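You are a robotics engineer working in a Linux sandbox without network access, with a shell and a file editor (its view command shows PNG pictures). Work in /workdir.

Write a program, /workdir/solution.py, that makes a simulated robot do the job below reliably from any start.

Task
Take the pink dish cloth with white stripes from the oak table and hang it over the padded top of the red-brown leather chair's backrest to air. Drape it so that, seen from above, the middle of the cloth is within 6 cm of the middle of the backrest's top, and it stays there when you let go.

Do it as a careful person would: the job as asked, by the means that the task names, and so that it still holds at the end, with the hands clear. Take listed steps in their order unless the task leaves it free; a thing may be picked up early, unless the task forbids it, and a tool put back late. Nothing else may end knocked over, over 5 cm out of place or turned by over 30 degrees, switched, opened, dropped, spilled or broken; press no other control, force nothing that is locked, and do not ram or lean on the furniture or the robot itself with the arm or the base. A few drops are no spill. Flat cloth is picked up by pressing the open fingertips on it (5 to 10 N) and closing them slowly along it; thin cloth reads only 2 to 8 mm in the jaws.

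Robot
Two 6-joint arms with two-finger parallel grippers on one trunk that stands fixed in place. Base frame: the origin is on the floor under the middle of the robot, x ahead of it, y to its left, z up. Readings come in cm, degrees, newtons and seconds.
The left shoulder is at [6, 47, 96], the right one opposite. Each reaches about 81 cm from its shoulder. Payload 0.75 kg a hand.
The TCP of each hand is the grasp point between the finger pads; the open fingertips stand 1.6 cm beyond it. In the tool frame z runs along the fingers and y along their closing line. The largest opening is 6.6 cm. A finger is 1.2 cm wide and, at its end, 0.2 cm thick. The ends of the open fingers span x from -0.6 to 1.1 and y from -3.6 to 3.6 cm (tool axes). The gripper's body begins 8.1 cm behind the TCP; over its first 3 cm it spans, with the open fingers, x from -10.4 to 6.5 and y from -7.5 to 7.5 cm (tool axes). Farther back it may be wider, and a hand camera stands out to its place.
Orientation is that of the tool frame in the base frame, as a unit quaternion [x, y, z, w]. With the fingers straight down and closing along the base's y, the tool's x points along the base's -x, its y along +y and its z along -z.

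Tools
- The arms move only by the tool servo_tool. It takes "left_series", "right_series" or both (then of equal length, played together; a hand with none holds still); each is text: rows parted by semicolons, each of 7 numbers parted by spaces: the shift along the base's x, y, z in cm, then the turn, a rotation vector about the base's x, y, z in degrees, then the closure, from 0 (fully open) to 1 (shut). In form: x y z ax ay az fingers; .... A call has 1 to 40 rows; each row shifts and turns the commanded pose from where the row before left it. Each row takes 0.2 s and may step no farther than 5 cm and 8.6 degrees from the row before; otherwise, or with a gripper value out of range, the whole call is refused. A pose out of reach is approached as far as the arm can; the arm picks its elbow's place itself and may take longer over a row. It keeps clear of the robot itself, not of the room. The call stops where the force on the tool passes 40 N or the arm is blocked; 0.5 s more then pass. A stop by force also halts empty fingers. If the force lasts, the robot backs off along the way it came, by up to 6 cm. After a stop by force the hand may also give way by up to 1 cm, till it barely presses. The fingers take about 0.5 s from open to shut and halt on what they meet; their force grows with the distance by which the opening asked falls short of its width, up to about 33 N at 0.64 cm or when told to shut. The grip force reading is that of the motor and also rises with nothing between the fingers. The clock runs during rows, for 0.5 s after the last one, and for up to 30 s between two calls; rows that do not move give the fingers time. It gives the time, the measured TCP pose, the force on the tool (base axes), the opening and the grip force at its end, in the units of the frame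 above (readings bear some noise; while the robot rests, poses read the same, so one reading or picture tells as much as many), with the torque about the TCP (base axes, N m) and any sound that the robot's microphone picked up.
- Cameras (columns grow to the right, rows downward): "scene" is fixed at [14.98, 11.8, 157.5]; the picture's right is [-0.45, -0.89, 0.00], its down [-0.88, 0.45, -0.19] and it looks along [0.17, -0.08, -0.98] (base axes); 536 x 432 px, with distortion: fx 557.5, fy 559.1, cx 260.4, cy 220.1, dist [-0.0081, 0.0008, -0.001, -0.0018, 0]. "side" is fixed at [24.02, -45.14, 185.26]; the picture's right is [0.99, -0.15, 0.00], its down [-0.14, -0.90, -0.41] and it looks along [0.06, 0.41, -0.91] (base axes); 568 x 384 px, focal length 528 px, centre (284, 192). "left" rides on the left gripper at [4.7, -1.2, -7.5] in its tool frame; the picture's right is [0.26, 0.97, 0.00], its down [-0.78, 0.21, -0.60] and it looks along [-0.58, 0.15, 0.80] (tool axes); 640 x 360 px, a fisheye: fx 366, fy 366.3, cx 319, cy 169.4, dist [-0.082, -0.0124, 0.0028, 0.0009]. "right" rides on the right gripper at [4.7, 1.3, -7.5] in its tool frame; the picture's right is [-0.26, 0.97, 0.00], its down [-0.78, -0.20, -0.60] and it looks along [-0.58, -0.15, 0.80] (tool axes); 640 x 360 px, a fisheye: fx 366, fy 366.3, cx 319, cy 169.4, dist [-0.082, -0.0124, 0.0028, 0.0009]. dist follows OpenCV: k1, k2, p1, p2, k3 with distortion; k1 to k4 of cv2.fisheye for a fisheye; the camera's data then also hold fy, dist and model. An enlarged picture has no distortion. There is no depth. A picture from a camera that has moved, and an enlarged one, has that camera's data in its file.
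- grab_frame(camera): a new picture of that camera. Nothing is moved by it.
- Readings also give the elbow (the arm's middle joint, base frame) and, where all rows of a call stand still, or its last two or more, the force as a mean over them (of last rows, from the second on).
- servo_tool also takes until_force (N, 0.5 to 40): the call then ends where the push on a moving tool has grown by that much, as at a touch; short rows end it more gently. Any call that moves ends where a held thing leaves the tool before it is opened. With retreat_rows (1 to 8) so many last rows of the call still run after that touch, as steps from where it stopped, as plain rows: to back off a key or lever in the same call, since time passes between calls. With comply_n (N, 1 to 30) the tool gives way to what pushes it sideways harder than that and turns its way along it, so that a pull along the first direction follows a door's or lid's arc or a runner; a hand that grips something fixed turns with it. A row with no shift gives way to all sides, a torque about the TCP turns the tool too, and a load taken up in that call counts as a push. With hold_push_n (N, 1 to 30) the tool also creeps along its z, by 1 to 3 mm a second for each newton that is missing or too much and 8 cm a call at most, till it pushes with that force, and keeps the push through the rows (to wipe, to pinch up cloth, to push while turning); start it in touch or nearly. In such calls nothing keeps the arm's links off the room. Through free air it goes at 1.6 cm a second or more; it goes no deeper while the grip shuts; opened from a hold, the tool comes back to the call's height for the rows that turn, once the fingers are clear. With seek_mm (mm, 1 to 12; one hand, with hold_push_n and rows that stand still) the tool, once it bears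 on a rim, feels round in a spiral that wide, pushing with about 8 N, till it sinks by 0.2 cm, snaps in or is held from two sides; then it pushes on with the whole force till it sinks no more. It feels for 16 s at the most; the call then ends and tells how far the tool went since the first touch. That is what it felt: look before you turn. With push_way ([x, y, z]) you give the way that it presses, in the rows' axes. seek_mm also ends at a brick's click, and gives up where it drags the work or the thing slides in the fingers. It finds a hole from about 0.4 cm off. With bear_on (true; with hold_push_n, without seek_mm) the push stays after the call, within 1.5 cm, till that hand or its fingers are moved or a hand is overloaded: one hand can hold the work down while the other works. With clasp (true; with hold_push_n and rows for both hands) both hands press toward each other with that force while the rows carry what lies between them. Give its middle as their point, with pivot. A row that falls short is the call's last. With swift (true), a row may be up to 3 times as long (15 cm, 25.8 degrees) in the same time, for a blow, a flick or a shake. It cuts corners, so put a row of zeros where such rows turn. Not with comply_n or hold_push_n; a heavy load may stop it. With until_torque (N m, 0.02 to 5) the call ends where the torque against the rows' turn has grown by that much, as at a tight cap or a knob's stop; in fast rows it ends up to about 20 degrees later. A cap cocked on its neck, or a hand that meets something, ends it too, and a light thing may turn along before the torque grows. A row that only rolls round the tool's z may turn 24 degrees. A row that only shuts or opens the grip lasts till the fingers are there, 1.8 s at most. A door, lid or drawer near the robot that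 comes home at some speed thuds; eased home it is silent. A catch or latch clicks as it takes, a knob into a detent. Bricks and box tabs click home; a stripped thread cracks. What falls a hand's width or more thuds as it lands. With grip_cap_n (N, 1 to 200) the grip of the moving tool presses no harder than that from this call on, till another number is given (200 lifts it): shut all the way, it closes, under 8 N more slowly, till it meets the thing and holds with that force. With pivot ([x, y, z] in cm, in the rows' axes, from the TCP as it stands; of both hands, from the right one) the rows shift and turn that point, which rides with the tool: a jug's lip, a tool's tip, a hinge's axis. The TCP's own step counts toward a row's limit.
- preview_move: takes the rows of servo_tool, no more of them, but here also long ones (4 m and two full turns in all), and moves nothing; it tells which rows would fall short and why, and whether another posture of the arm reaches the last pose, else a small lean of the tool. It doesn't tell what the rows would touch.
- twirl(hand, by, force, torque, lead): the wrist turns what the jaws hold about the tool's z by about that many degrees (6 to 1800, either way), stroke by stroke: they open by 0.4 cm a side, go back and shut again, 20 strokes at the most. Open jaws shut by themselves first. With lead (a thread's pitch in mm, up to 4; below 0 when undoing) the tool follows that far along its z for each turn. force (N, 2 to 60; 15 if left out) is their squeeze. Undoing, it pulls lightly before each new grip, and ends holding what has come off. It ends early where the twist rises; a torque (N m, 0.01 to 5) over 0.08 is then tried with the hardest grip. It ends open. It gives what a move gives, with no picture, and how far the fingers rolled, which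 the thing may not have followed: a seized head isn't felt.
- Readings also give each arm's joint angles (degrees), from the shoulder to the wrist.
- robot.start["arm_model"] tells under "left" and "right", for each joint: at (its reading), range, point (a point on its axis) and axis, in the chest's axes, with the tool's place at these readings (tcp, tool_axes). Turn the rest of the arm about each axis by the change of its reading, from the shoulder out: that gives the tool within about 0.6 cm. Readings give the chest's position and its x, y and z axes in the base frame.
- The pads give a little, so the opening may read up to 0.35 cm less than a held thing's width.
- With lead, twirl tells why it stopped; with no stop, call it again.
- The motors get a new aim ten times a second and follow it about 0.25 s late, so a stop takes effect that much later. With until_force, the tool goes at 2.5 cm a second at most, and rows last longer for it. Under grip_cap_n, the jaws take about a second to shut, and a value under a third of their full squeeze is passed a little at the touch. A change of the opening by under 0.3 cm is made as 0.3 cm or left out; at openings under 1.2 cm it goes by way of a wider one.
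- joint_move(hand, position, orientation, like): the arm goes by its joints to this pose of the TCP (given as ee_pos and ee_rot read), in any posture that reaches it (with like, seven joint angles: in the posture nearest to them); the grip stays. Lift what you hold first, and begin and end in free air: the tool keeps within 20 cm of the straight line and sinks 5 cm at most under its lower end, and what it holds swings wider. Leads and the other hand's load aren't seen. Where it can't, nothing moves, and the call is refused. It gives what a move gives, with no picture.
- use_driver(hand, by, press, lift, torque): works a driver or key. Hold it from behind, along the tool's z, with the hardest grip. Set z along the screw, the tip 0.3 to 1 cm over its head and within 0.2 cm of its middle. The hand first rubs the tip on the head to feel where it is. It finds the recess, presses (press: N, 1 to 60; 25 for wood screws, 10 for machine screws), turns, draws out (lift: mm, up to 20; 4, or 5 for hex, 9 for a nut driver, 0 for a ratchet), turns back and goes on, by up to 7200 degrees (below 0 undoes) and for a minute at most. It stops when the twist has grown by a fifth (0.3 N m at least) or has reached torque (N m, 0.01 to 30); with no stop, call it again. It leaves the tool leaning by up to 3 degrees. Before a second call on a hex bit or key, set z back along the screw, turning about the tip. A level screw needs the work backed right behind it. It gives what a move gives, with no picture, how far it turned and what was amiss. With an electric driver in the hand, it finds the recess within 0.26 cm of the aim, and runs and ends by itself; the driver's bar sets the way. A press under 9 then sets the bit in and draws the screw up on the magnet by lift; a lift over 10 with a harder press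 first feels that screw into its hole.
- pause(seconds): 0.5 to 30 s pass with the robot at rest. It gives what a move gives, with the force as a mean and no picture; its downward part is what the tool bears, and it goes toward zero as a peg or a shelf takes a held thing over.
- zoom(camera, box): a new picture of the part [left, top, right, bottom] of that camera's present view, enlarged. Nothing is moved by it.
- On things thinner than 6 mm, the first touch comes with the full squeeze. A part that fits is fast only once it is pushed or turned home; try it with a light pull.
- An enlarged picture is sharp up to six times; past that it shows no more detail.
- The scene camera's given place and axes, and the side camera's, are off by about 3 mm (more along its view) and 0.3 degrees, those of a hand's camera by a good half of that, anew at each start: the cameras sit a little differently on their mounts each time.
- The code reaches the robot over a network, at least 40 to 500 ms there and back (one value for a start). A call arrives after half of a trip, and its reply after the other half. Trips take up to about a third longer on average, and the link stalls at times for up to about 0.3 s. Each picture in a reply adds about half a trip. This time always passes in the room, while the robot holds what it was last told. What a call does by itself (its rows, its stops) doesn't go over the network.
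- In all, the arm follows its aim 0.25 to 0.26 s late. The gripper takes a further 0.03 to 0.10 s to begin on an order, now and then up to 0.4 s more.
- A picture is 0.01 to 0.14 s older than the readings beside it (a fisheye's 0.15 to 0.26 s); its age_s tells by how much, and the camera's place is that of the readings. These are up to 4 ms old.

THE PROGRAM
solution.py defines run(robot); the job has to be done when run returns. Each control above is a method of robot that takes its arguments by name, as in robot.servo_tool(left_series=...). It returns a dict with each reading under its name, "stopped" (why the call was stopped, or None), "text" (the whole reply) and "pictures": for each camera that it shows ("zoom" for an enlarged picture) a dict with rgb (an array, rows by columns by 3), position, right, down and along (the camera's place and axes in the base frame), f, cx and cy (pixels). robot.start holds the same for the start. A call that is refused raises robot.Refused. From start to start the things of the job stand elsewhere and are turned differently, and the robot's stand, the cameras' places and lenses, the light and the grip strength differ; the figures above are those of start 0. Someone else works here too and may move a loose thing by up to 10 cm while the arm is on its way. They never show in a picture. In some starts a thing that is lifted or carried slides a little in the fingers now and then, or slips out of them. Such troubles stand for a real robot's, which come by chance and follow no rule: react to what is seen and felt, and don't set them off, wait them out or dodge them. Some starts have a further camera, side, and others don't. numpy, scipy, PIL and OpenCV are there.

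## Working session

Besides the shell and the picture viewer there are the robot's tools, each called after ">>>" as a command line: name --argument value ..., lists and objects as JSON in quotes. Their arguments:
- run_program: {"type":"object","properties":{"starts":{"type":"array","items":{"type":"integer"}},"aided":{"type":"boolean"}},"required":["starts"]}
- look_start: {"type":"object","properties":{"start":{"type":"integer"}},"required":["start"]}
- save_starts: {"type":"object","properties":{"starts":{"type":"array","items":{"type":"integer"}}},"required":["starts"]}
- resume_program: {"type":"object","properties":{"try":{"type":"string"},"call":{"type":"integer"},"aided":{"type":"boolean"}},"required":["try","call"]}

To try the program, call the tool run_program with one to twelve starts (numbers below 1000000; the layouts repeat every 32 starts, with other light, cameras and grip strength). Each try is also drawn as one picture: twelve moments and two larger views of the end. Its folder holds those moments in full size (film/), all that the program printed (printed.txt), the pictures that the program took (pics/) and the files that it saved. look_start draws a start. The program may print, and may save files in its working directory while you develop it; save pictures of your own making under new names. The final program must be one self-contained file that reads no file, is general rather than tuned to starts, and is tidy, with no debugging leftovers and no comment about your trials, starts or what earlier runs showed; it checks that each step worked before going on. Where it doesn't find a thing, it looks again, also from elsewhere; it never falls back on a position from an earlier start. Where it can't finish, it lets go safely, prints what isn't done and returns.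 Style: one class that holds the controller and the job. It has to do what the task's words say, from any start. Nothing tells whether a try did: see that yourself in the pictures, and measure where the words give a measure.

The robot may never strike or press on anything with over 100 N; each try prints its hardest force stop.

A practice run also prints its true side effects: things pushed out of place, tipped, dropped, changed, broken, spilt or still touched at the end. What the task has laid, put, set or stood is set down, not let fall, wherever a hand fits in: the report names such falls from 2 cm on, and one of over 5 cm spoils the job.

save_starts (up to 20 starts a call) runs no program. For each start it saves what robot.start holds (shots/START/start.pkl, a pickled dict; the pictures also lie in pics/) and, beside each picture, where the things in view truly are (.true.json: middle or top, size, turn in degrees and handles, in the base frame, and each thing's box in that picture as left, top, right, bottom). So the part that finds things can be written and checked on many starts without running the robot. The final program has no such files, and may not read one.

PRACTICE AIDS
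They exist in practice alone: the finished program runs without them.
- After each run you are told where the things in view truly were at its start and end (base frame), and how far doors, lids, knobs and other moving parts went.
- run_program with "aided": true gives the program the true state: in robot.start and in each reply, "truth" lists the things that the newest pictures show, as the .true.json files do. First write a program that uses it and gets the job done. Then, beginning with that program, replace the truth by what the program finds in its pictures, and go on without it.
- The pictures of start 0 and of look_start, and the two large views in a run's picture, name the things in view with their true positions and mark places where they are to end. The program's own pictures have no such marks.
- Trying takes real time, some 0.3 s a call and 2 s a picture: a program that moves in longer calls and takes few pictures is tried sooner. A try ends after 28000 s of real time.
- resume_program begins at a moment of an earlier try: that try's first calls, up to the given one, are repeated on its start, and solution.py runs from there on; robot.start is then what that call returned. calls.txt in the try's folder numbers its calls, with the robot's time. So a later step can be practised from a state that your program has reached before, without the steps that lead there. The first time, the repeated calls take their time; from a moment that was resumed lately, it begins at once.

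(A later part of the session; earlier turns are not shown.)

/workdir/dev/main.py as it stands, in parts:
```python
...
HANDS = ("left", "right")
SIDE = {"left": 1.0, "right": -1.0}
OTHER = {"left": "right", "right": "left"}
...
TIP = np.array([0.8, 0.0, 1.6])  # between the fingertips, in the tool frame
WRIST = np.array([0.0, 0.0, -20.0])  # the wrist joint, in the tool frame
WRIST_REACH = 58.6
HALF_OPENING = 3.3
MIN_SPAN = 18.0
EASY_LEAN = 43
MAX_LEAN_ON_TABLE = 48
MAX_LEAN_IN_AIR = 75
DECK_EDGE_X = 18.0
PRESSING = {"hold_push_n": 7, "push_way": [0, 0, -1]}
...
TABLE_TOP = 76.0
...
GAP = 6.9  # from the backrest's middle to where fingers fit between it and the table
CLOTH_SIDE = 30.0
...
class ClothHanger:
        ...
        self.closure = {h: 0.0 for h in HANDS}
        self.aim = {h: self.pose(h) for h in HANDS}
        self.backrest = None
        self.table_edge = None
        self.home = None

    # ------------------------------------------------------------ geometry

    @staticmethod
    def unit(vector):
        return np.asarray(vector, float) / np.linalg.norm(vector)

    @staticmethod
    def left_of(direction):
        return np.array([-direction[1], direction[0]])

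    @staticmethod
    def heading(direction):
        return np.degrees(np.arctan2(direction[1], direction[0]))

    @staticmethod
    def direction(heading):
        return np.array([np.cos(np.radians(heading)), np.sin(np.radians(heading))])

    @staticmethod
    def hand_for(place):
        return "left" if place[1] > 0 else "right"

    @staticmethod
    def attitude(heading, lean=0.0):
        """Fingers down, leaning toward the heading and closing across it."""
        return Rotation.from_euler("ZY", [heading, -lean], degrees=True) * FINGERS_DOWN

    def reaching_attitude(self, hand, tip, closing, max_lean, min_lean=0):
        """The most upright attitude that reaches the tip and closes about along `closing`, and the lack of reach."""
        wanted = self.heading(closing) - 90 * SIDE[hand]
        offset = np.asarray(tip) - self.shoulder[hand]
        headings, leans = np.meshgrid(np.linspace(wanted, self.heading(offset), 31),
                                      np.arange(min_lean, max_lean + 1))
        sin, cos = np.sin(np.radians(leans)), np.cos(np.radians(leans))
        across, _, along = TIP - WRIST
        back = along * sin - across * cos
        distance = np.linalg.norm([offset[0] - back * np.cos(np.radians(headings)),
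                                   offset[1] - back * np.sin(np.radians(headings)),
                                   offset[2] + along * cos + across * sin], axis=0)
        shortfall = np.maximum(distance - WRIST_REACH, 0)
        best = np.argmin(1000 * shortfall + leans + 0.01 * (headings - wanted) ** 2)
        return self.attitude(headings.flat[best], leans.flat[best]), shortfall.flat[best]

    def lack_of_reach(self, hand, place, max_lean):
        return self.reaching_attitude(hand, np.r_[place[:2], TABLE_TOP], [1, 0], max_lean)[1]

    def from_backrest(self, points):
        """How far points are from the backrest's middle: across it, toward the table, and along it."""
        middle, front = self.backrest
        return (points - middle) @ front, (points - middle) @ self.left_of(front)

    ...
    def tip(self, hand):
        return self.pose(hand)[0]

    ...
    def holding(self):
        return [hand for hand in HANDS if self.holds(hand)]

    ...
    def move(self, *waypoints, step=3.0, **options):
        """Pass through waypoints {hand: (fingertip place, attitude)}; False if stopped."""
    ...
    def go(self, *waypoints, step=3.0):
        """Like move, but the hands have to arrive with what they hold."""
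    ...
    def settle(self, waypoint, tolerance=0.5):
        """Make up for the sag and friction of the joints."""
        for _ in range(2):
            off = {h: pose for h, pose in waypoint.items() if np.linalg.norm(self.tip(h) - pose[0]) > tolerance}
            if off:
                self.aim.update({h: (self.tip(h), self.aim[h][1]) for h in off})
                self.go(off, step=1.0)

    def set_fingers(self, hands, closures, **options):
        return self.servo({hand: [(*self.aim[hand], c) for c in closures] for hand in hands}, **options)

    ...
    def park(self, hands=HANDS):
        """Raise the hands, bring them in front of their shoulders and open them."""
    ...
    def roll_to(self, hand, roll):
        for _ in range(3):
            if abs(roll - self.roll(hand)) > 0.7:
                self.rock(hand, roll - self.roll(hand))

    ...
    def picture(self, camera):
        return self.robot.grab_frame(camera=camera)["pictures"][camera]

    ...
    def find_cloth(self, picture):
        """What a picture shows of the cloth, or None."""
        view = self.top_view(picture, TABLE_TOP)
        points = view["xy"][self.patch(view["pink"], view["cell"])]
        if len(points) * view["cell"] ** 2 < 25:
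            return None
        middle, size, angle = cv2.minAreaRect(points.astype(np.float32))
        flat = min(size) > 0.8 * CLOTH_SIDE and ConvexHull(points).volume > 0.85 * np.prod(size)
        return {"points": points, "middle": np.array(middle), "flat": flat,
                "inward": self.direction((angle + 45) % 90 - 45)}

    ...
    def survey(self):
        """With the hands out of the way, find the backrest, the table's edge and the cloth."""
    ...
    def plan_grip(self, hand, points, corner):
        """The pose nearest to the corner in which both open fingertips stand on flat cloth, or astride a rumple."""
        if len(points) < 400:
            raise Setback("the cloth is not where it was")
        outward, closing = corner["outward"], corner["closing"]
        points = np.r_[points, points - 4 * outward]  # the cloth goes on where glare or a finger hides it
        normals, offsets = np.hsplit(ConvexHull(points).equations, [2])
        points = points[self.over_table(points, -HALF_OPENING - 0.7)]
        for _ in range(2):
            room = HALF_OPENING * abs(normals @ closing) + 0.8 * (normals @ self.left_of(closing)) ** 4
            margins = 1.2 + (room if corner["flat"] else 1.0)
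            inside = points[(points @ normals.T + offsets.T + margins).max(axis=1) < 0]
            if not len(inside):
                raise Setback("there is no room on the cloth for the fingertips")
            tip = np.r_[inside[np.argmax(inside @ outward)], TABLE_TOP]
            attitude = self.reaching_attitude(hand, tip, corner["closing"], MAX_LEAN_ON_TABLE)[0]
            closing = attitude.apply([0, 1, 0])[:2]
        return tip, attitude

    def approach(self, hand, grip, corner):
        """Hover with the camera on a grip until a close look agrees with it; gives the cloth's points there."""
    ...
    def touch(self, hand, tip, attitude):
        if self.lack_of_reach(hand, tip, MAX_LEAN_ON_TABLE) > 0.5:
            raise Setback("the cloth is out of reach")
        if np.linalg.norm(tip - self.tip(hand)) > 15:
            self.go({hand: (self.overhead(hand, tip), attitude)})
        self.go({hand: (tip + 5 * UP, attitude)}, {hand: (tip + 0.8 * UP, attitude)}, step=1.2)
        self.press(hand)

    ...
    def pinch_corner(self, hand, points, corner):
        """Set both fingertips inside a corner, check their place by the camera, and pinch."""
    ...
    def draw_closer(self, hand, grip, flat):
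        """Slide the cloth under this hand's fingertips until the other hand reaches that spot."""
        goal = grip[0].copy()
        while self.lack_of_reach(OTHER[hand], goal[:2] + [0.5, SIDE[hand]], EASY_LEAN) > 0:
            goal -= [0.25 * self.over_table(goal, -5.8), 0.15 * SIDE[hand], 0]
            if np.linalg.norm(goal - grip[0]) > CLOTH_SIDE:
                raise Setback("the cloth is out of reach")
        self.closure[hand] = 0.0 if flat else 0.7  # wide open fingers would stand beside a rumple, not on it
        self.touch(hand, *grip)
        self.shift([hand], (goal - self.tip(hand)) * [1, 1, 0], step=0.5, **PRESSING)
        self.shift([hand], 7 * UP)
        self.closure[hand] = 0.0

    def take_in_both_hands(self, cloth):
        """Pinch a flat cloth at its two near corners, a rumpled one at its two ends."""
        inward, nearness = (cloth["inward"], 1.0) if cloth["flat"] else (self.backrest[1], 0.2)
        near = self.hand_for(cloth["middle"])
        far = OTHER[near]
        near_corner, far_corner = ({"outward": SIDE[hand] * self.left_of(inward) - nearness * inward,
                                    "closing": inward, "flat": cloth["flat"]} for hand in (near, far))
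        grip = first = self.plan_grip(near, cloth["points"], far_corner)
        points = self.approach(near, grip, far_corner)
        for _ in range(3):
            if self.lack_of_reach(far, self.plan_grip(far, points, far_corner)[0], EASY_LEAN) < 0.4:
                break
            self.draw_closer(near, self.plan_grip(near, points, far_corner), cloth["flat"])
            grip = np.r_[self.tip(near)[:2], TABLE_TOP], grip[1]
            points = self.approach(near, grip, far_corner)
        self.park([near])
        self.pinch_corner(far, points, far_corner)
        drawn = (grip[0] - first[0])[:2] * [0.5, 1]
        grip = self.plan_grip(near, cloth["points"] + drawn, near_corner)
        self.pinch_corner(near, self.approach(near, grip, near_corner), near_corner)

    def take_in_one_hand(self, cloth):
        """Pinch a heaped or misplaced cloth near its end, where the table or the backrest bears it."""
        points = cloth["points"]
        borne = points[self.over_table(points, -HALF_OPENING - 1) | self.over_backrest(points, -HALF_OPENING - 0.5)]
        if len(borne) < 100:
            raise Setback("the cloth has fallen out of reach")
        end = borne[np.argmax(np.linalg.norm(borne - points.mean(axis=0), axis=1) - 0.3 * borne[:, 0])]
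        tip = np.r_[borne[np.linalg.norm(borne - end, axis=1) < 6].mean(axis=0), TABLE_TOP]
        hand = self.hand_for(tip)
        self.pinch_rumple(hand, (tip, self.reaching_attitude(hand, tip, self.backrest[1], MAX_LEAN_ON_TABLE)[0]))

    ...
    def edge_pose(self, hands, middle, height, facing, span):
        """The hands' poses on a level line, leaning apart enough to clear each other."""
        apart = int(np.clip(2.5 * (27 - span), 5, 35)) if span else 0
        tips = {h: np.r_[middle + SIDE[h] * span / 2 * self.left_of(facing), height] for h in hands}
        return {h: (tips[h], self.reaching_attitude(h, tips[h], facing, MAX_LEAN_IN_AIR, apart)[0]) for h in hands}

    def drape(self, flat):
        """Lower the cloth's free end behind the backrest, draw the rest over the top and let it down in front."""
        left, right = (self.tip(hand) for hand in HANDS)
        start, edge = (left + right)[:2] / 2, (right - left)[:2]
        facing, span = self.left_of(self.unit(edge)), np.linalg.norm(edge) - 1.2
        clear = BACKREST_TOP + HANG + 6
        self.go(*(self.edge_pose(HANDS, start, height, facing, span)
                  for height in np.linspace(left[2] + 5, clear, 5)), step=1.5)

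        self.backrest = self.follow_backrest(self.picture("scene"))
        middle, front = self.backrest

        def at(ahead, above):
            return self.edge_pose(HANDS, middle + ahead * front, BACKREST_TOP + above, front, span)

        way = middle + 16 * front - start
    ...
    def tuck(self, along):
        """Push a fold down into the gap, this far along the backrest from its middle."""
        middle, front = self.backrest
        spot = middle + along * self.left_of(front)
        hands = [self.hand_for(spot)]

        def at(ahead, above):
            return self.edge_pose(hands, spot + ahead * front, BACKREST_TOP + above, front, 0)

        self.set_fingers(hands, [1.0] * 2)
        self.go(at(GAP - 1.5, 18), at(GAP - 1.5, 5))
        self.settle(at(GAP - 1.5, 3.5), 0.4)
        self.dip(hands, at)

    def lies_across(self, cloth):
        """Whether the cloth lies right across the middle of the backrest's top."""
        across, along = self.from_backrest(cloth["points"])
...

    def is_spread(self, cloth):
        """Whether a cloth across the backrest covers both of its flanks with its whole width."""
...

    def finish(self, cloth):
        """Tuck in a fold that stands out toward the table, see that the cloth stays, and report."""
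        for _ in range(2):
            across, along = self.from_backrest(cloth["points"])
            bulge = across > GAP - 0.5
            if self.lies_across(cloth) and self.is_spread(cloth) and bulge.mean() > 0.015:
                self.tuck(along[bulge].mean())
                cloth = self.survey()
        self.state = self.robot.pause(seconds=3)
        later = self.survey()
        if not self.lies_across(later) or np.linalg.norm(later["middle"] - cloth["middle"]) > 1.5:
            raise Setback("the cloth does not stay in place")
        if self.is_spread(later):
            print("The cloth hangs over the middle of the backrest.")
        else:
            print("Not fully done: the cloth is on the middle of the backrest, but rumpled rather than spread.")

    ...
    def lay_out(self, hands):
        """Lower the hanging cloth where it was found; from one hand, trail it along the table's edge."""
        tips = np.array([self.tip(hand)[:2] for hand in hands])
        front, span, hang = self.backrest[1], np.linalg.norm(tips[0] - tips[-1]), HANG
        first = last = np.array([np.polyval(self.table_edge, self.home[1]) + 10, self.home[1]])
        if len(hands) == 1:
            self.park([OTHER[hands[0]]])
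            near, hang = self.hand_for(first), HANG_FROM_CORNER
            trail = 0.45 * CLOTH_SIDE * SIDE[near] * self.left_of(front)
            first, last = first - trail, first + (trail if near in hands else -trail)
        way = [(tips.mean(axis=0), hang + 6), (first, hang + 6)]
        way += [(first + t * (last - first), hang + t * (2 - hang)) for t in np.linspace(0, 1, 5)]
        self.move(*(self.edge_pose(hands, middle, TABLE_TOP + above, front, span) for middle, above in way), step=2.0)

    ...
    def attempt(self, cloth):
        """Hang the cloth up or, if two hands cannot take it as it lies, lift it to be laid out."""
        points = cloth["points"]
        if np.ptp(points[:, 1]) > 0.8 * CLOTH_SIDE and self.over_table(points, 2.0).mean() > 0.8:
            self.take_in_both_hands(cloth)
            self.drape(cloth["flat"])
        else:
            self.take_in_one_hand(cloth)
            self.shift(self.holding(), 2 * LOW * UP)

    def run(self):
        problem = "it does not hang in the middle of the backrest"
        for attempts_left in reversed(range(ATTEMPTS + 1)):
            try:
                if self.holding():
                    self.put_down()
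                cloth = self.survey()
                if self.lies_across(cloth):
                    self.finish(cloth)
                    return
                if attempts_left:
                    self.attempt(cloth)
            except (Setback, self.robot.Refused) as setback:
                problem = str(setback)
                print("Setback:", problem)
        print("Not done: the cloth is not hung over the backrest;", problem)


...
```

View /workdir/dev/m.png

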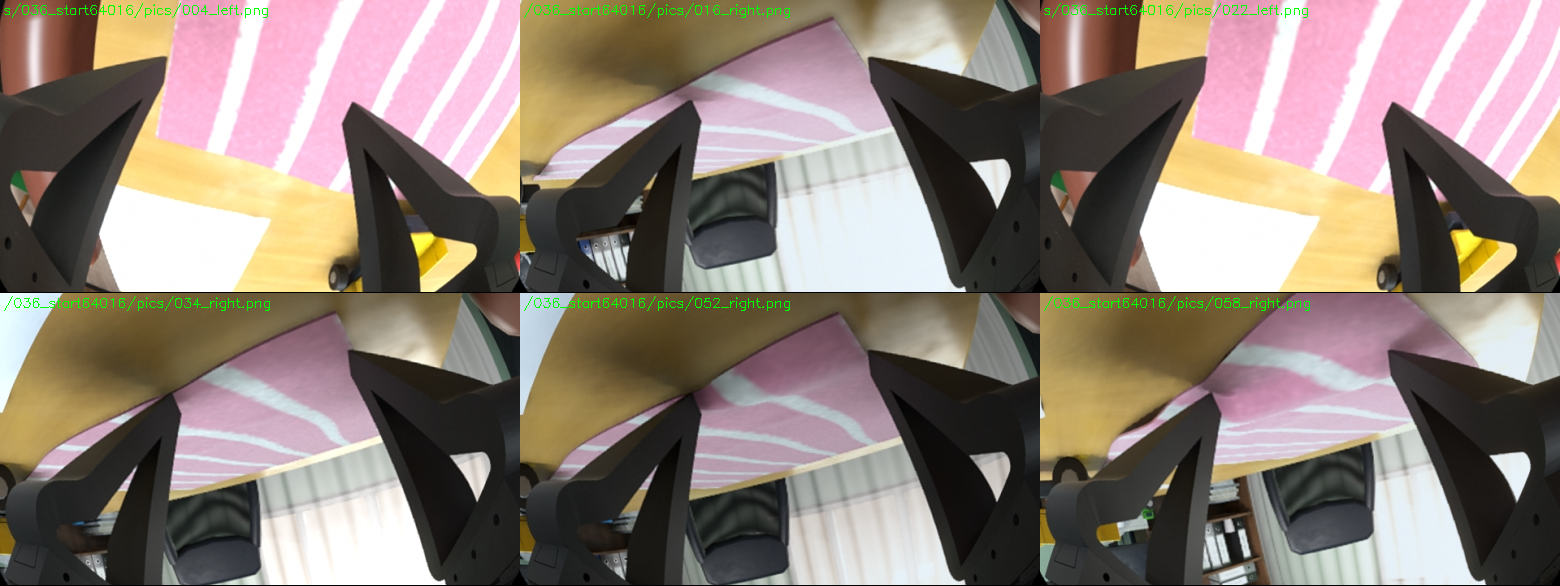

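```bash
cd /workdir && cp dev/main.py dev/main_v4.py && python3 - <<'E'
s=open('dev/main.py').read()
def rep(old,new,n=1):
    global s
    assert s.count(old)==n,(old,s.count(old))
    s=s.replace(old,new)
rep('''WRIST_REACH = 58.6
''','''WRIST_REACH = 58.6
EASY_REACH = 56.5  # an arm stretched farther reads the friction of its joints as a large force
''')
rep('''EASY_LEAN = 43
MAX_LEAN_ON_TABLE = 48
MAX_LEAN_IN_AIR = 75
''','''EASY_LEAN = 43  # with the fingertips on the table
MAX_LEAN = 48
''')
a=s.index('    def reaching_attitude'); b=s.index('    def from_backrest')
s=s[:a]+'''    @staticmethod
    def wrist_offset(lean):
        """How far the wrist of a leaning hand is behind its fingertips and above them."""
        sin, cos = np.sin(np.radians(lean)), np.cos(np.radians(lean))
        across, _, along = TIP - WRIST
        return along * sin - across * cos, along * cos + across * sin

    def reaching_attitude(self, hand, tip, closing, min_lean=0):
        """The most upright attitude that reaches the tip with ease and closes about along `closing`."""
        wanted = self.heading(closing) - 90 * SIDE[hand]
        x, y, z = np.asarray(tip) - self.shoulder[hand]
        extra_lean = np.clip(2 * (tip[2] - TABLE_TOP), 0, 27)
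        headings, leans = np.meshgrid(np.linspace(wanted, self.heading([x, y]), 31),
                                      np.arange(min_lean, MAX_LEAN + extra_lean + 1))
        behind, above = self.wrist_offset(leans)
        dx, dy = behind * self.direction(headings)
        stretch = np.linalg.norm([x - dx, y - dy, z + above], axis=0)
        cost = (1000 * np.maximum(stretch - WRIST_REACH, 0) + 5 * np.maximum(stretch - EASY_REACH, 0)
                + leans + 10 * np.maximum(leans - EASY_LEAN - extra_lean, 0) + 0.012 * (headings - wanted) ** 2)
        return self.attitude(headings.flat[np.argmin(cost)], leans.flat[np.argmin(cost)])

    def spare_reach(self, hand, place, lean=EASY_LEAN):
        """How much farther than this place on the table the hand could reach."""
        behind, above = self.wrist_offset(lean)
        reach = behind + np.sqrt(WRIST_REACH ** 2 - (TABLE_TOP + above - self.shoulder[hand][2]) ** 2)
        return reach - np.linalg.norm(place[:2] - self.shoulder[hand][:2])

'''+s[b:]
rep('''self.reaching_attitude(hand, tip, corner["closing"], MAX_LEAN_ON_TABLE)[0]''','''self.reaching_attitude(hand, tip, corner["closing"])''')
rep('''self.lack_of_reach(hand, tip, MAX_LEAN_ON_TABLE) > 0.5''','''self.spare_reach(hand, tip, MAX_LEAN) < -0.5''')
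rep('''        """Slide the cloth under this hand's fingertips until the other hand reaches that spot."""
        goal = grip[0].copy()
        while self.lack_of_reach(OTHER[hand], goal[:2] + [0.5, SIDE[hand]], EASY_LEAN) > 0:
''','''        """Slide the cloth into the other hand's reach: with plenty to spare if that takes only a short way."""
        goal = grip[0].copy()
        while self.spare_reach(OTHER[hand], goal) < max(4.5 - 0.3 * np.linalg.norm(goal - grip[0]), 1.2):
''')
rep('''        for _ in range(3):
            if self.lack_of_reach(far, self.plan_grip(far, points, far_corner)[0], EASY_LEAN) < 0.4:
''','''        for wanted in (2.8, 0.0, 0.0):
            if self.spare_reach(far, self.plan_grip(far, points, far_corner)[0]) > wanted:
''')
rep('''        self.pinch_corner(near, self.approach(near, grip, near_corner), near_corner)
''','''        self.pinch_corner(near, self.approach(near, grip, near_corner), near_corner)
        self.home = (self.tip(near) + self.tip(far))[:2] / 2
''')
rep('''self.reaching_attitude(hand, tip, self.backrest[1], MAX_LEAN_ON_TABLE)[0]))''','''self.reaching_attitude(hand, tip, self.backrest[1])))''')
rep('''self.reaching_attitude(h, tips[h], facing, MAX_LEAN_IN_AIR, apart)[0])''','''self.reaching_attitude(h, tips[h], facing, apart))''')
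rep('''np.linspace(left[2] + 5, clear, 5)), step=1.5)''','''np.linspace(left[2], clear, 6)[1:]), step=1.5)''')
rep('''        return {"points": points, "middle": np.array(middle), "flat": flat,
''','''        return {"points": points, "middle": np.array(middle), "flat": flat, "seen from": picture["position"],
''')
rep('''    def finish(self, cloth):
        """Tuck in a fold that stands out toward the table, see that the cloth stays, and report."""
        for _ in range(2):
            across, along = self.from_backrest(cloth["points"])
            bulge = across > GAP - 0.5
            if self.lies_across(cloth) and self.is_spread(cloth) and bulge.mean() > 0.015:
                self.tuck(along[bulge].mean())
                cloth = self.survey()
''','''    def find_fold(self, cloth):
        """How far along the backrest a fold stands out toward the table, whatever its height may be, or None."""
        points, eye = cloth["points"], cloth["seen from"]
        lowest = points + (points - eye[:2]) * CLOTH_SIDE / 2 / (eye[2] - TABLE_TOP)
        across, along = self.from_backrest(points)
        fold = np.minimum(across, self.from_backrest(lowest)[0]) > GAP + 0.7
        return along[fold].mean() if fold.mean() > 0.015 else None

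    def finish(self, cloth):
        """Tuck in a fold that has caught at the table, see that the cloth stays, and report."""
        fold = self.find_fold(cloth)
        if fold is not None and self.is_spread(cloth):
            self.tuck(fold)
            cloth = self.survey()
''')
rep('''self.home[1]) + 10, self.home[1]])''','''self.home[1]) + 9, self.home[1]])''')
rep('''        self.move(*(self.edge_pose(hands, middle, TABLE_TOP + above, front, span) for middle, above in way), step=2.0)''','''        self.go(*(self.edge_pose(hands, middle, TABLE_TOP + above, front, span) for middle, above in way), step=2.0)''')
rep('''            self.take_in_both_hands(cloth)
            self.drape(cloth["flat"])
''','''            self.take_in_both_hands(cloth)
            try:
                self.drape(cloth["flat"])
            except Setback:
                if len(self.holding()) < len(HANDS):
                    raise
                self.drape(cloth["flat"])
''')
rep('''        print("Not done: the cloth is not hung''','''        self.set_fingers(HANDS, [0.0] * 3)
        print("Not done: the cloth is not hung''')
open('dev/main.py','w').write(s)
E
awk 'length>120{print FILENAME": "FNR}' dev/main.py; grep -n "MAX_LEAN_\|lack_of" dev/main.py
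cat > dev/f3.py <<'E'

def _job(self):
    self.backrest = (np.array([25.75, -0.25]), np.array([1.0, 0.0])); self.table_edge = (0.0, 36.0)
    self.picture('scene'); self.state = self.robot.pause(seconds=20); self.picture('scene')
    def dip(hands, at):
        self.move(at(GAP, -3.2), step=0.6); self.picture('scene')
        self.set_fingers(hands, [0.8] * 3); self.picture('scene')
        self.go(at(GAP + 0.7, -2.5), at(GAP + 1.4, 1.5), at(GAP + 2.5, 7), step=0.5); self.picture('scene')
    self.dip = dip
    for along in (1.95, 1.08):
        self.tuck(along); self.park(); self.picture('scene')
ClothHanger.run = _job
E
cat dev/main.py dev/dbg.py dev/f3.py > solution.py; python3 -c "import solution"; grep -n "grab_frame" runs/036_start64000/calls.txt | head -12
```

```text
2:2 2.9 s grab_frame
4:4 6.5 s grab_frame
11:11 16.5 s grab_frame
21:21 37.6 s grab_frame
35:35 71.8 s grab_frame
44:44 86.0 s grab_frame
51:51 95.2 s grab_frame
55:55 110.7 s grab_frame
68:68 146.5 s grab_frame
77:77 168.3 s grab_frame
86:86 190.1 s grab_frame
87:87 190.3 s grab_frame
```

>>> resume_program --try "036_start64000" --call 67 --aided true

```text
start 64000: the program ran to its end; ended at 212 s after 27 calls; force stops 0; side effects: none; picture: runs/037_start64000/film.png
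truly, at the start (base frame, cm): dish cloth middle [56.9, 26.9, 76.1], its own corners [[72.8, 42.4, 76.1], [42.5, 42.7, 76.1], [41.7, 12.3, 76.1], [71.9, 12.0, 76.1]], 100% lying open; leather chair middle [41.7, 0.0, 38.2], turned 90.0 degrees; paper sheet middle [44.3, -9.1, 76.0], its own corners [[36.0, -24.3, 76.0], [54.0, -23.5, 76.0], [52.7, 6.1, 76.0], [34.7, 5.3, 76.0]], 100% lying open; glue pack middle [56.4, -24.0, 81.7], turned -65.0 degrees; plastic tub middle [57.9, -29.0, 79.8], turned -90.0 degrees; masking tape roll middle [58.7, -30.8, 79.4], turned -90.0 degrees
truly, at the end (base frame, cm): dish cloth middle [35.4, 2.6, 46.3], its own corners [[43.3, 15.6, 45.1], [33.8, 17.5, 45.1], [34.5, -11.9, 45.1], [42.3, -8.2, 45.1]], 29% lying open; leather chair middle [41.8, 0.0, 38.2], turned 90.0 degrees; glue pack middle [56.4, -24.0, 81.7], turned -65.0 degrees; masking tape roll middle [58.7, -30.8, 79.4], turned -90.0 degrees; plastic tub middle [57.9, -29.0, 79.8], turned -90.0 degrees; paper sheet middle [44.8, -8.8, 76.0], its own corners [[36.0, -23.7, 76.0], [54.0, -23.5, 76.0], [53.6, 6.1, 76.5], [35.7, 6.0, 76.0]], 100% lying open
truly, parts that move: rear wheels turns from 0 (shut) to 360 (open) degrees: -0 at the start, -0 to -0 on the way, -0 at the end; yellow toy truck tipper bed turns from 0 (shut) to 55 (open) degrees: -0 at the start, -0 to -0 on the way, -0 at the end; front wheels turns from 0 (shut) to 360 (open) degrees: -0 at the start, -0 to -0 on the way, -0 at the end
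```

```bash
cd /workdir && cut -c1-170 runs/037_start64000/log.txt; python3 - <<'E'
import glob
from PIL import Image
ps=sorted(glob.glob('/workdir/runs/037_start64000/pics/*_scene.png'))[-10:]
im=Image.new('RGB',(5*320,2*280))
for i,p in enumerate(ps): im.paste(Image.open(p).crop((110,110,340,311)).resize((320,280)),(320*(i%5),280*(i//5)))
im.save('/workdir/dev/m.png')
E
```

```text
     pic scene [27.5, 0.9, 73.1] [[21.5, 17.1, 69.1], [33.0, 15.7, 64.5], [33.6, -14.2, 65.5], [21.4, -13.2, 68.5]]
     pic scene [27.5, 0.9, 73.1] [[21.5, 17.1, 69.1], [33.0, 15.7, 64.5], [33.6, -14.2, 65.5], [21.4, -13.2, 68.5]]
>> tuck [1.95]
     t169 n2 l aim[28.1 41.7 99.5] tip[27.9 41.8 99.5] [-30.0, 0.0, -1.0] r-1.4 z99.54 F[ 0. -2. -2.] g0.00  
     t173 n19 l aim[31.1  1.7 81.5] tip[31.1  1.9 81.8] [-90.0, -0.0, -0.0] r-0.1 z81.79 F[ 3. -5.  5.] g0.00  
     t174 n2 l aim[31.1  1.7 80. ] tip[31.1  1.7 79.9] [-90.0, -0.0, -0.0] r-0.1 z79.92 F[ 2. -4.  6.] g0.00  
     t177 n12 l aim[32.6  1.7 73.3] tip[33.3  2.2 73.7] [-89.0, -1.0, 0.0] r0.5 z73.67 F[-3. 13.  9.] g0.00  
     pic scene [28.8, 1.3, 72.2] [[20.5, 17.3, 72.6], [33.7, 16.2, 61.4], [33.5, -13.8, 61.9], [20.9, -12.9, 72.1]]
     t178 n3 l aim[32.6  1.7 73.3] tip[33.9  2.3 73.6] [-89.0, -1.0, 1.0] r1.1 z73.64 F[7. 2. 8.] g1.13  
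     pic scene [28.8, 1.3, 72.2] [[20.1, 17.3, 72.8], [33.1, 16.1, 61.1], [33.6, -13.8, 61.9], [20.4, -12.8, 72.2]]
     t184 n23 l aim[35.1  1.7 83.5] tip[34.4  2.5 80.7] [-90.0, 2.0, -1.0] r-1.4 z80.67 F[-3.  3. -9.] g1.30  
     pic scene [28.9, 1.6, 72.1] [[20.2, 17.6, 73.0], [33.0, 16.4, 60.9], [33.5, -13.5, 61.7], [20.3, -12.6, 72.6]]
     t188 n18 l aim[ 28.  42. 100.] tip[28.2 41.7 99.7] [-30.0, 0.0, 0.0] r0.0 z99.71 F[12. -4.  4.] g1.30  
     t190 n2 l aim[ 28.  42. 100.] tip[28.  41.9 99.7] [-30.0, 0.0, -0.0] r-0.1 z99.65 F[10. -2.  2.] g6.59 r aim[ 28.6 -41.4 100. ] tip[ 28.4 -41.5 100. ] [30.0, 3.0, 1.
     pic scene [28.9, 1.6, 72.1] [[20.2, 17.6, 73.0], [33.0, 16.4, 60.9], [33.5, -13.5, 61.7], [20.3, -12.6, 72.6]]
>> tuck [1.08]
     t191 n2 l aim[ 28.  42. 100.] tip[28.  41.9 99.6] [-30.0, 0.0, -0.0] r-0.1 z99.64 F[ 8. -4.  0.] g0.00  
     t196 n19 l aim[31.1  0.8 81.5] tip[31.   0.9 81.3] [-90.0, -0.0, -0.0] r-0.2 z81.32 F[ 4. -5.  6.] g0.00  
     t197 n2 l aim[31.1  0.8 80. ] tip[31.   0.7 80.1] [-90.0, -0.0, -0.0] r-0.1 z80.11 F[ 3. -5.  5.] g0.00  
     t200 n12 l aim[32.6  0.8 73.3] tip[33.3  1.3 73.7] [-89.0, -0.0, 0.0] r0.5 z73.71 F[-5. 16.  9.] g0.00  
     pic scene [30.6, 2.1, 69.9] [[21.3, 17.4, 76.7], [33.1, 16.5, 57.2], [32.8, -10.9, 56.1], [22.5, -13.1, 76.8]]
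     t201 n3 l aim[32.6  0.8 73.3] tip[33.9  1.4 73.7] [-89.0, -1.0, 1.0] r1.0 z73.74 F[ 1. 11.  6.] g1.16  
     pic scene [30.6, 2.0, 69.9] [[21.3, 17.4, 76.7], [32.8, 16.5, 57.1], [33.2, -11.0, 56.2], [22.5, -13.0, 76.8]]
     t206 n23 l aim[35.1  0.8 83.5] tip[34.6  1.5 80.7] [-90.0, 2.0, -1.0] r-1.4 z80.67 F[-2.  4. -9.] g1.30  
     pic scene [35.4, 2.6, 46.3] [[43.3, 15.6, 45.1], [33.8, 17.5, 45.1], [34.5, -11.9, 45.1], [42.3, -8.2, 45.1]]
     t210 n17 l aim[ 28.  42. 100.] tip[28.4 41.7 99.8] [-30.0, -0.0, 0.0] r0.1 z99.84 F[12. -4.  3.] g1.30  
     t212 n2 l aim[ 28.  42. 100.] tip[28.3 41.9 99.8] [-30.0, -0.0, -0.0] r-0.1 z99.81 F[11. -4.  3.] g6.59 r aim[ 28.6 -41.4 100. ] tip[ 28.4 -41.6 100. ] [30.0, 3.0, 1
     pic scene [35.4, 2.6, 46.3] [[43.3, 15.6, 45.1], [33.8, 17.5, 45.1], [34.5, -11.9, 45.1], [42.3, -8.2, 45.1]]
```

View /workdir/dev/m.png

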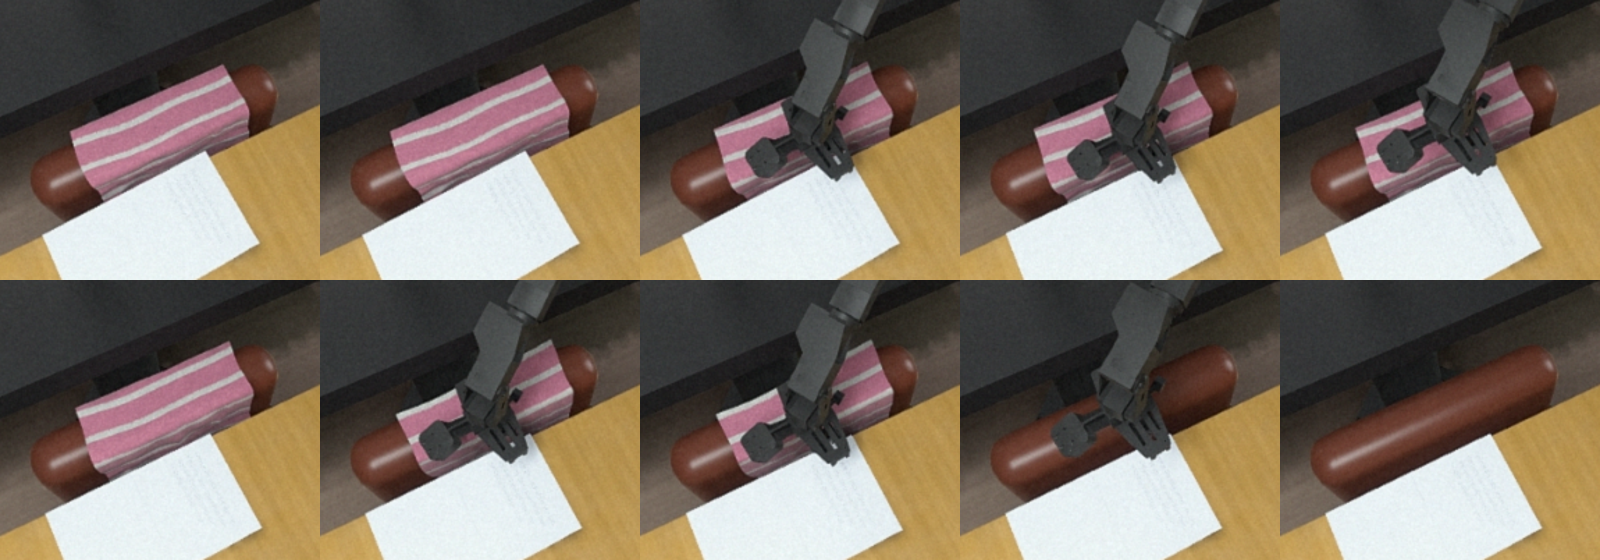

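```bash
cd /workdir && python3 - <<'E'
s=open('dev/main.py').read()
def rep(old,new,n=1):
    global s
    assert s.count(old)==n,(old,s.count(old))
    s=s.replace(old,new)
rep('''        spot = middle + along * self.left_of(front)
''','''        spot = middle + along * self.left_of(front) + 0.7 * front  # rubbing on the backrest would drag the cloth down
''')
rep('''        self.go(at(GAP - 1.5, 18), at(GAP - 1.5, 5))
        self.settle(at(GAP - 1.5, 3.5), 0.4)
''','''        self.go(at(GAP - 1.5, 18), at(GAP - 1.5, 5))
        self.settle(at(GAP - 1.0, 3.5), 0.4)
''')
open('dev/main.py','w').write(s)
E
grep -n "grab_frame" runs/036_start64004/calls.txt | tail -4; tail -3 runs/018_start0/calls.txt; grep "find_backrest" runs/036_start64004/log.txt runs/018_start0/log.txt
cat > dev/f3.py <<'E'

_init = ClothHanger.__init__
def _i(self, robot):
    _init(self, robot)
    cam = robot.grab_frame(camera='scene')['pictures']['scene']['position']
    self.backrest = (np.array(BR[0] if cam[0] > 20 else BR[1]), np.array([1.0, 0.0])); self.table_edge = (0.0, 36.0)
ClothHanger.__init__ = _i
E
```

```text
44:44 102.9 s grab_frame
57:57 143.9 s grab_frame
66:66 169.0 s grab_frame
68:68 173.7 s grab_frame
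70 174.2 s grab_frame
71 178.4 s pause
72 178.9 s grab_frame
runs/036_start64004/log.txt:   find_backrest = [[26.75, 4.12], [1.0, 0.0]]
runs/018_start0/log.txt:   find_backrest = [[26.25, -0.38], [1.0, 0.0]]
runs/018_start0/log.txt:   find_backrest = [[26.25, -0.38], [1.0, 0.0]]
runs/018_start0/log.txt:   find_backrest = [[25.68, -0.36], [1.0, 0.05]]
```

```bash
cd /workdir && (cat dev/main.py dev/dbg.py dev/f3.py; echo "BR=[[26.75,4.12],[26.25,-0.38]]") > solution.py; python3 -c "import solution"
```

```text
(no output)
```

>>> resume_program --try "036_start64004" --call 56 --aided true

```text
start 64004: the program ran to its end; ended at 176 s after 14 calls; force stops 0; side effects: none; picture: runs/038_start64004/film.png
truly, at the start (base frame, cm): dish cloth middle [56.9, 31.9, 76.1], its own corners [[72.8, 47.4, 76.1], [42.5, 47.7, 76.1], [41.7, 17.3, 76.1], [71.9, 17.0, 76.1]], 100% lying open; leather chair middle [41.8, 5.0, 38.2], turned 90.0 degrees; paper sheet middle [44.3, -4.1, 76.0], its own corners [[36.0, -19.3, 76.0], [54.0, -18.5, 76.0], [52.7, 11.1, 76.0], [34.7, 10.3, 76.0]], 100% lying open; glue pack middle [56.4, -19.0, 81.7], turned -65.0 degrees; plastic tub middle [57.9, -24.0, 79.8], turned -90.0 degrees; masking tape roll middle [58.7, -25.8, 79.4], turned -90.0 degrees; yellow toy truck tipper bed middle [66.6, 10.9, 80.6], turned to -0.0 degrees (shut 0.0, open 55.0); rear wheels middle [66.3, 12.9, 77.7], turned to -0.0 degrees (shut 0.0, open 360.0); toy truck middle [66.9, 9.0, 80.4], turned -82.0 degrees; front wheels middle [67.5, 4.5, 77.7], turned to -0.0 degrees (shut 0.0, open 360.0)
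truly, at the end (base frame, cm): dish cloth middle [28.1, 4.3, 72.8], its own corners [[21.2, 19.7, 69.8], [33.1, 20.0, 64.4], [33.0, -9.8, 62.8], [21.0, -10.4, 71.0]], 43% lying open; leather chair middle [41.8, 5.0, 38.2], turned 90.0 degrees; masking tape roll middle [58.7, -25.8, 79.4], turned -90.0 degrees; glue pack middle [56.4, -19.0, 81.7], turned -65.0 degrees; plastic tub middle [57.9, -24.0, 79.8], turned -90.0 degrees
truly, parts that move: yellow toy truck tipper bed turns from 0 (shut) to 55 (open) degrees: -0 at the start, -0 to -0 on the way, -0 at the end; rear wheels turns from 0 (shut) to 360 (open) degrees: -0 at the start, -0 to 0.8 on the way, 0.8 at the end; front wheels turns from 0 (shut) to 360 (open) degrees: -0 at the start, -0 to 0.8 on the way, 0.8 at the end
The cloth hangs over the middle of the backrest.
```

>>> resume_program --try "018_start0" --call 69 --aided true

```text
start 0: the program ran to its end; ended at 207 s after 14 calls; force stops 0; side effects: none; picture: runs/039_start0/film.png
truly, at the start (base frame, cm): dish cloth middle [56.9, 26.9, 76.1], its own corners [[72.8, 42.4, 76.1], [42.5, 42.7, 76.1], [41.7, 12.3, 76.1], [71.9, 12.1, 76.1]], 100% lying open; leather chair middle [41.7, 0.0, 38.2], turned 90.0 degrees; paper sheet middle [44.3, -9.1, 76.0], its own corners [[36.0, -24.3, 76.0], [54.0, -23.5, 76.0], [52.7, 6.1, 76.0], [34.7, 5.4, 76.0]], 100% lying open; glue pack middle [56.4, -24.0, 81.7], turned -65.0 degrees; plastic tub middle [57.9, -29.0, 79.8], turned -90.0 degrees; masking tape roll middle [58.7, -30.8, 79.4], turned -90.0 degrees
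truly, at the end (base frame, cm): dish cloth middle [27.8, 0.5, 73.0], its own corners [[21.2, 16.9, 70.0], [32.6, 15.1, 63.6], [33.9, -14.6, 64.7], [21.1, -13.4, 69.2]], 42% lying open; leather chair middle [41.8, 0.0, 38.2], turned 90.0 degrees; glue pack middle [56.4, -24.0, 81.7], turned -65.0 degrees; masking tape roll middle [58.7, -30.8, 79.4], turned -90.0 degrees; plastic tub middle [57.9, -29.0, 79.8], turned -90.0 degrees; paper sheet middle [44.8, -8.8, 76.1], its own corners [[36.0, -23.8, 76.0], [54.0, -23.5, 76.0], [53.5, 6.1, 76.6], [35.5, 5.8, 76.6]], 100% lying open
truly, parts that move: rear wheels turns from 0 (shut) to 360 (open) degrees: -0 at the start, -0 to -0 on the way, -0 at the end; yellow toy truck tipper bed turns from 0 (shut) to 55 (open) degrees: -0 at the start, -0 to -0 on the way, -0 at the end; front wheels turns from 0 (shut) to 360 (open) degrees: -0 at the start, -0 to -0 on the way, -0 at the end
The cloth hangs over the middle of the backrest.
```

```bash
cd /workdir && cut -c1-150 runs/038_*/log.txt runs/039_*/log.txt | grep -v "follow_\|survey\|find_cloth"
```

```text
     pic scene [28.6, 4.0, 74.9] [[21.6, 19.6, 69.8], [32.5, 18.6, 75.2], [32.7, -10.7, 73.2], [21.1, -10.5, 71.0]]
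>> finish [{'middle': [28.75, 3.75], 'flat': False, 'seen from': [24.11, 22.81, 158.02], 'inward': [1.0, 0.0]}]
   find_fold = -1.53
>> tuck [-1.53]
     t146 n2 l aim[28.3 41.7 99.6] tip[28.2 41.8 99.6] [-30.0, 0.0, -1.0] r-1.2 z99.59 F[10. -4.  1.] g0.00  
     t151 n19 l aim[32.9  2.6 81.5] tip[32.6  2.9 81.8] [-90.0, -0.0, 0.0] r0.1 z81.82 F[ 2. -4.  6.] g0.00  
     t153 n3 l aim[33.4  2.6 80. ] tip[32.9  2.9 79.4] [-90.0, 0.0, -0.0] r-0.3 z79.43 F[-10.  14.   3.] g0.00  
     t154 n1 l aim[33.4  2.6 80. ] tip[33.4  2.4 80. ] [-90.0, -0.0, -0.0] r-0.1 z80.04 F[-12.  18.   1.] g0.00  
     t157 n12 l aim[34.4  2.6 73.3] tip[34.3  2.6 73.4] [-90.0, 0.0, -0.0] r-0.3 z73.39 F[-11.  17.   5.] g0.00  
     t159 n3 l aim[34.4  2.6 73.3] tip[34.   2.5 73.4] [-90.0, 0.0, -1.0] r-0.6 z73.39 F[-13.  17.   6.] g1.16  
     t164 n23 l aim[36.9  2.6 83.5] tip[36.6  2.8 81.1] [-90.0, 2.0, -1.0] r-1.5 z81.07 F[-2.  1. -8.] g1.30  
     t169 n17 l aim[ 28.  42. 100.] tip[ 28.5  41.3 100.1] [-30.0, -0.0, 0.0] r0.3 z100.06 F[11. -4.  3.] g1.30  
     t171 n2 l aim[ 28.  42. 100.] tip[ 28.5  41.5 100.1] [-30.0, 0.0, 0.0] r0.1 z100.06 F[10. -5.  3.] g6.58 r aim[ 28.4 -41.1  99.9] tip[ 28.2 -41.1
     pic scene [28.1, 4.3, 72.8] [[21.2, 19.7, 69.8], [33.1, 20.0, 64.4], [33.0, -9.8, 62.8], [21.0, -10.4, 71.0]]
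     pic scene [28.1, 4.3, 72.8] [[21.2, 19.7, 69.8], [33.1, 20.0, 64.4], [33.0, -9.8, 62.8], [21.0, -10.4, 71.0]]
The cloth hangs over the middle of the backrest.
     pic scene [28.2, 0.5, 75.0] [[21.2, 17.0, 69.9], [32.2, 14.3, 76.5], [32.6, -14.8, 75.7], [21.5, -13.4, 68.9]]
>> finish [{'middle': [28.25, 0.38], 'flat': False, 'seen from': [14.98, 11.8, 157.5], 'inward': [1.0, 0.0]}]
   find_fold = 3.0
>> tuck [3.0]
     t177 n2 l aim[28.2 41.5 99.6] tip[28.1 41.8 99.6] [-30.0, -0.0, -1.0] r-1.3 z99.56 F[ 7. -3.  0.] g0.00  
     t182 n19 l aim[32.4  2.6 81.5] tip[32.1  3.  82. ] [-90.0, -0.0, 0.0] r0.1 z82.02 F[ 3. -5.  5.] g0.00  
     t183 n3 l aim[32.9  2.6 80. ] tip[32.3  3.1 79.4] [-90.0, 1.0, -0.0] r-0.4 z79.43 F[-12.  17.   2.] g0.00  
     t184 n1 l aim[32.9  2.6 80. ] tip[33.   2.5 79.9] [-90.0, 0.0, -0.0] r-0.2 z79.93 F[-12.  18.   2.] g0.00  
     t188 n12 l aim[33.9  2.6 73.3] tip[33.8  2.6 73.1] [-90.0, 0.0, -0.0] r-0.4 z73.08 F[-12.  17.   5.] g0.00  
     t190 n3 l aim[33.9  2.6 73.3] tip[33.8  2.5 73.1] [-90.0, 0.0, -0.0] r-0.3 z73.11 F[-14.  22.   6.] g0.96  
     t195 n23 l aim[36.4  2.6 83.5] tip[36.1  2.7 80.9] [-90.0, 2.0, -2.0] r-1.6 z80.91 F[-3.  3. -8.] g1.30  
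     t200 n17 l aim[ 28.  42. 100.] tip[28.8 41.1 99.9] [-30.0, 0.0, 0.0] r0.2 z99.91 F[12. -4.  4.] g1.30  
     t201 n2 l aim[ 28.  42. 100.] tip[28.7 41.3 99.9] [-30.0, 0.0, -0.0] r-0.1 z99.88 F[10. -5.  2.] g6.54 r aim[ 28.5 -41.1  99.9] tip[ 28.2 -41.4  
     pic scene [27.8, 0.5, 73.0] [[21.2, 16.9, 70.0], [32.6, 15.1, 63.6], [33.9, -14.6, 64.7], [21.1, -13.4, 69.2]]
     pic scene [27.8, 0.5, 73.0] [[21.2, 16.9, 70.0], [32.6, 15.1, 63.6], [33.9, -14.6, 64.7], [21.1, -13.4, 69.2]]
The cloth hangs over the middle of the backrest.
```

```bash
cd /workdir && cat dev/main.py dev/dbg.py > solution.py; python3 -c "import solution"
```

```text
(no output)
```

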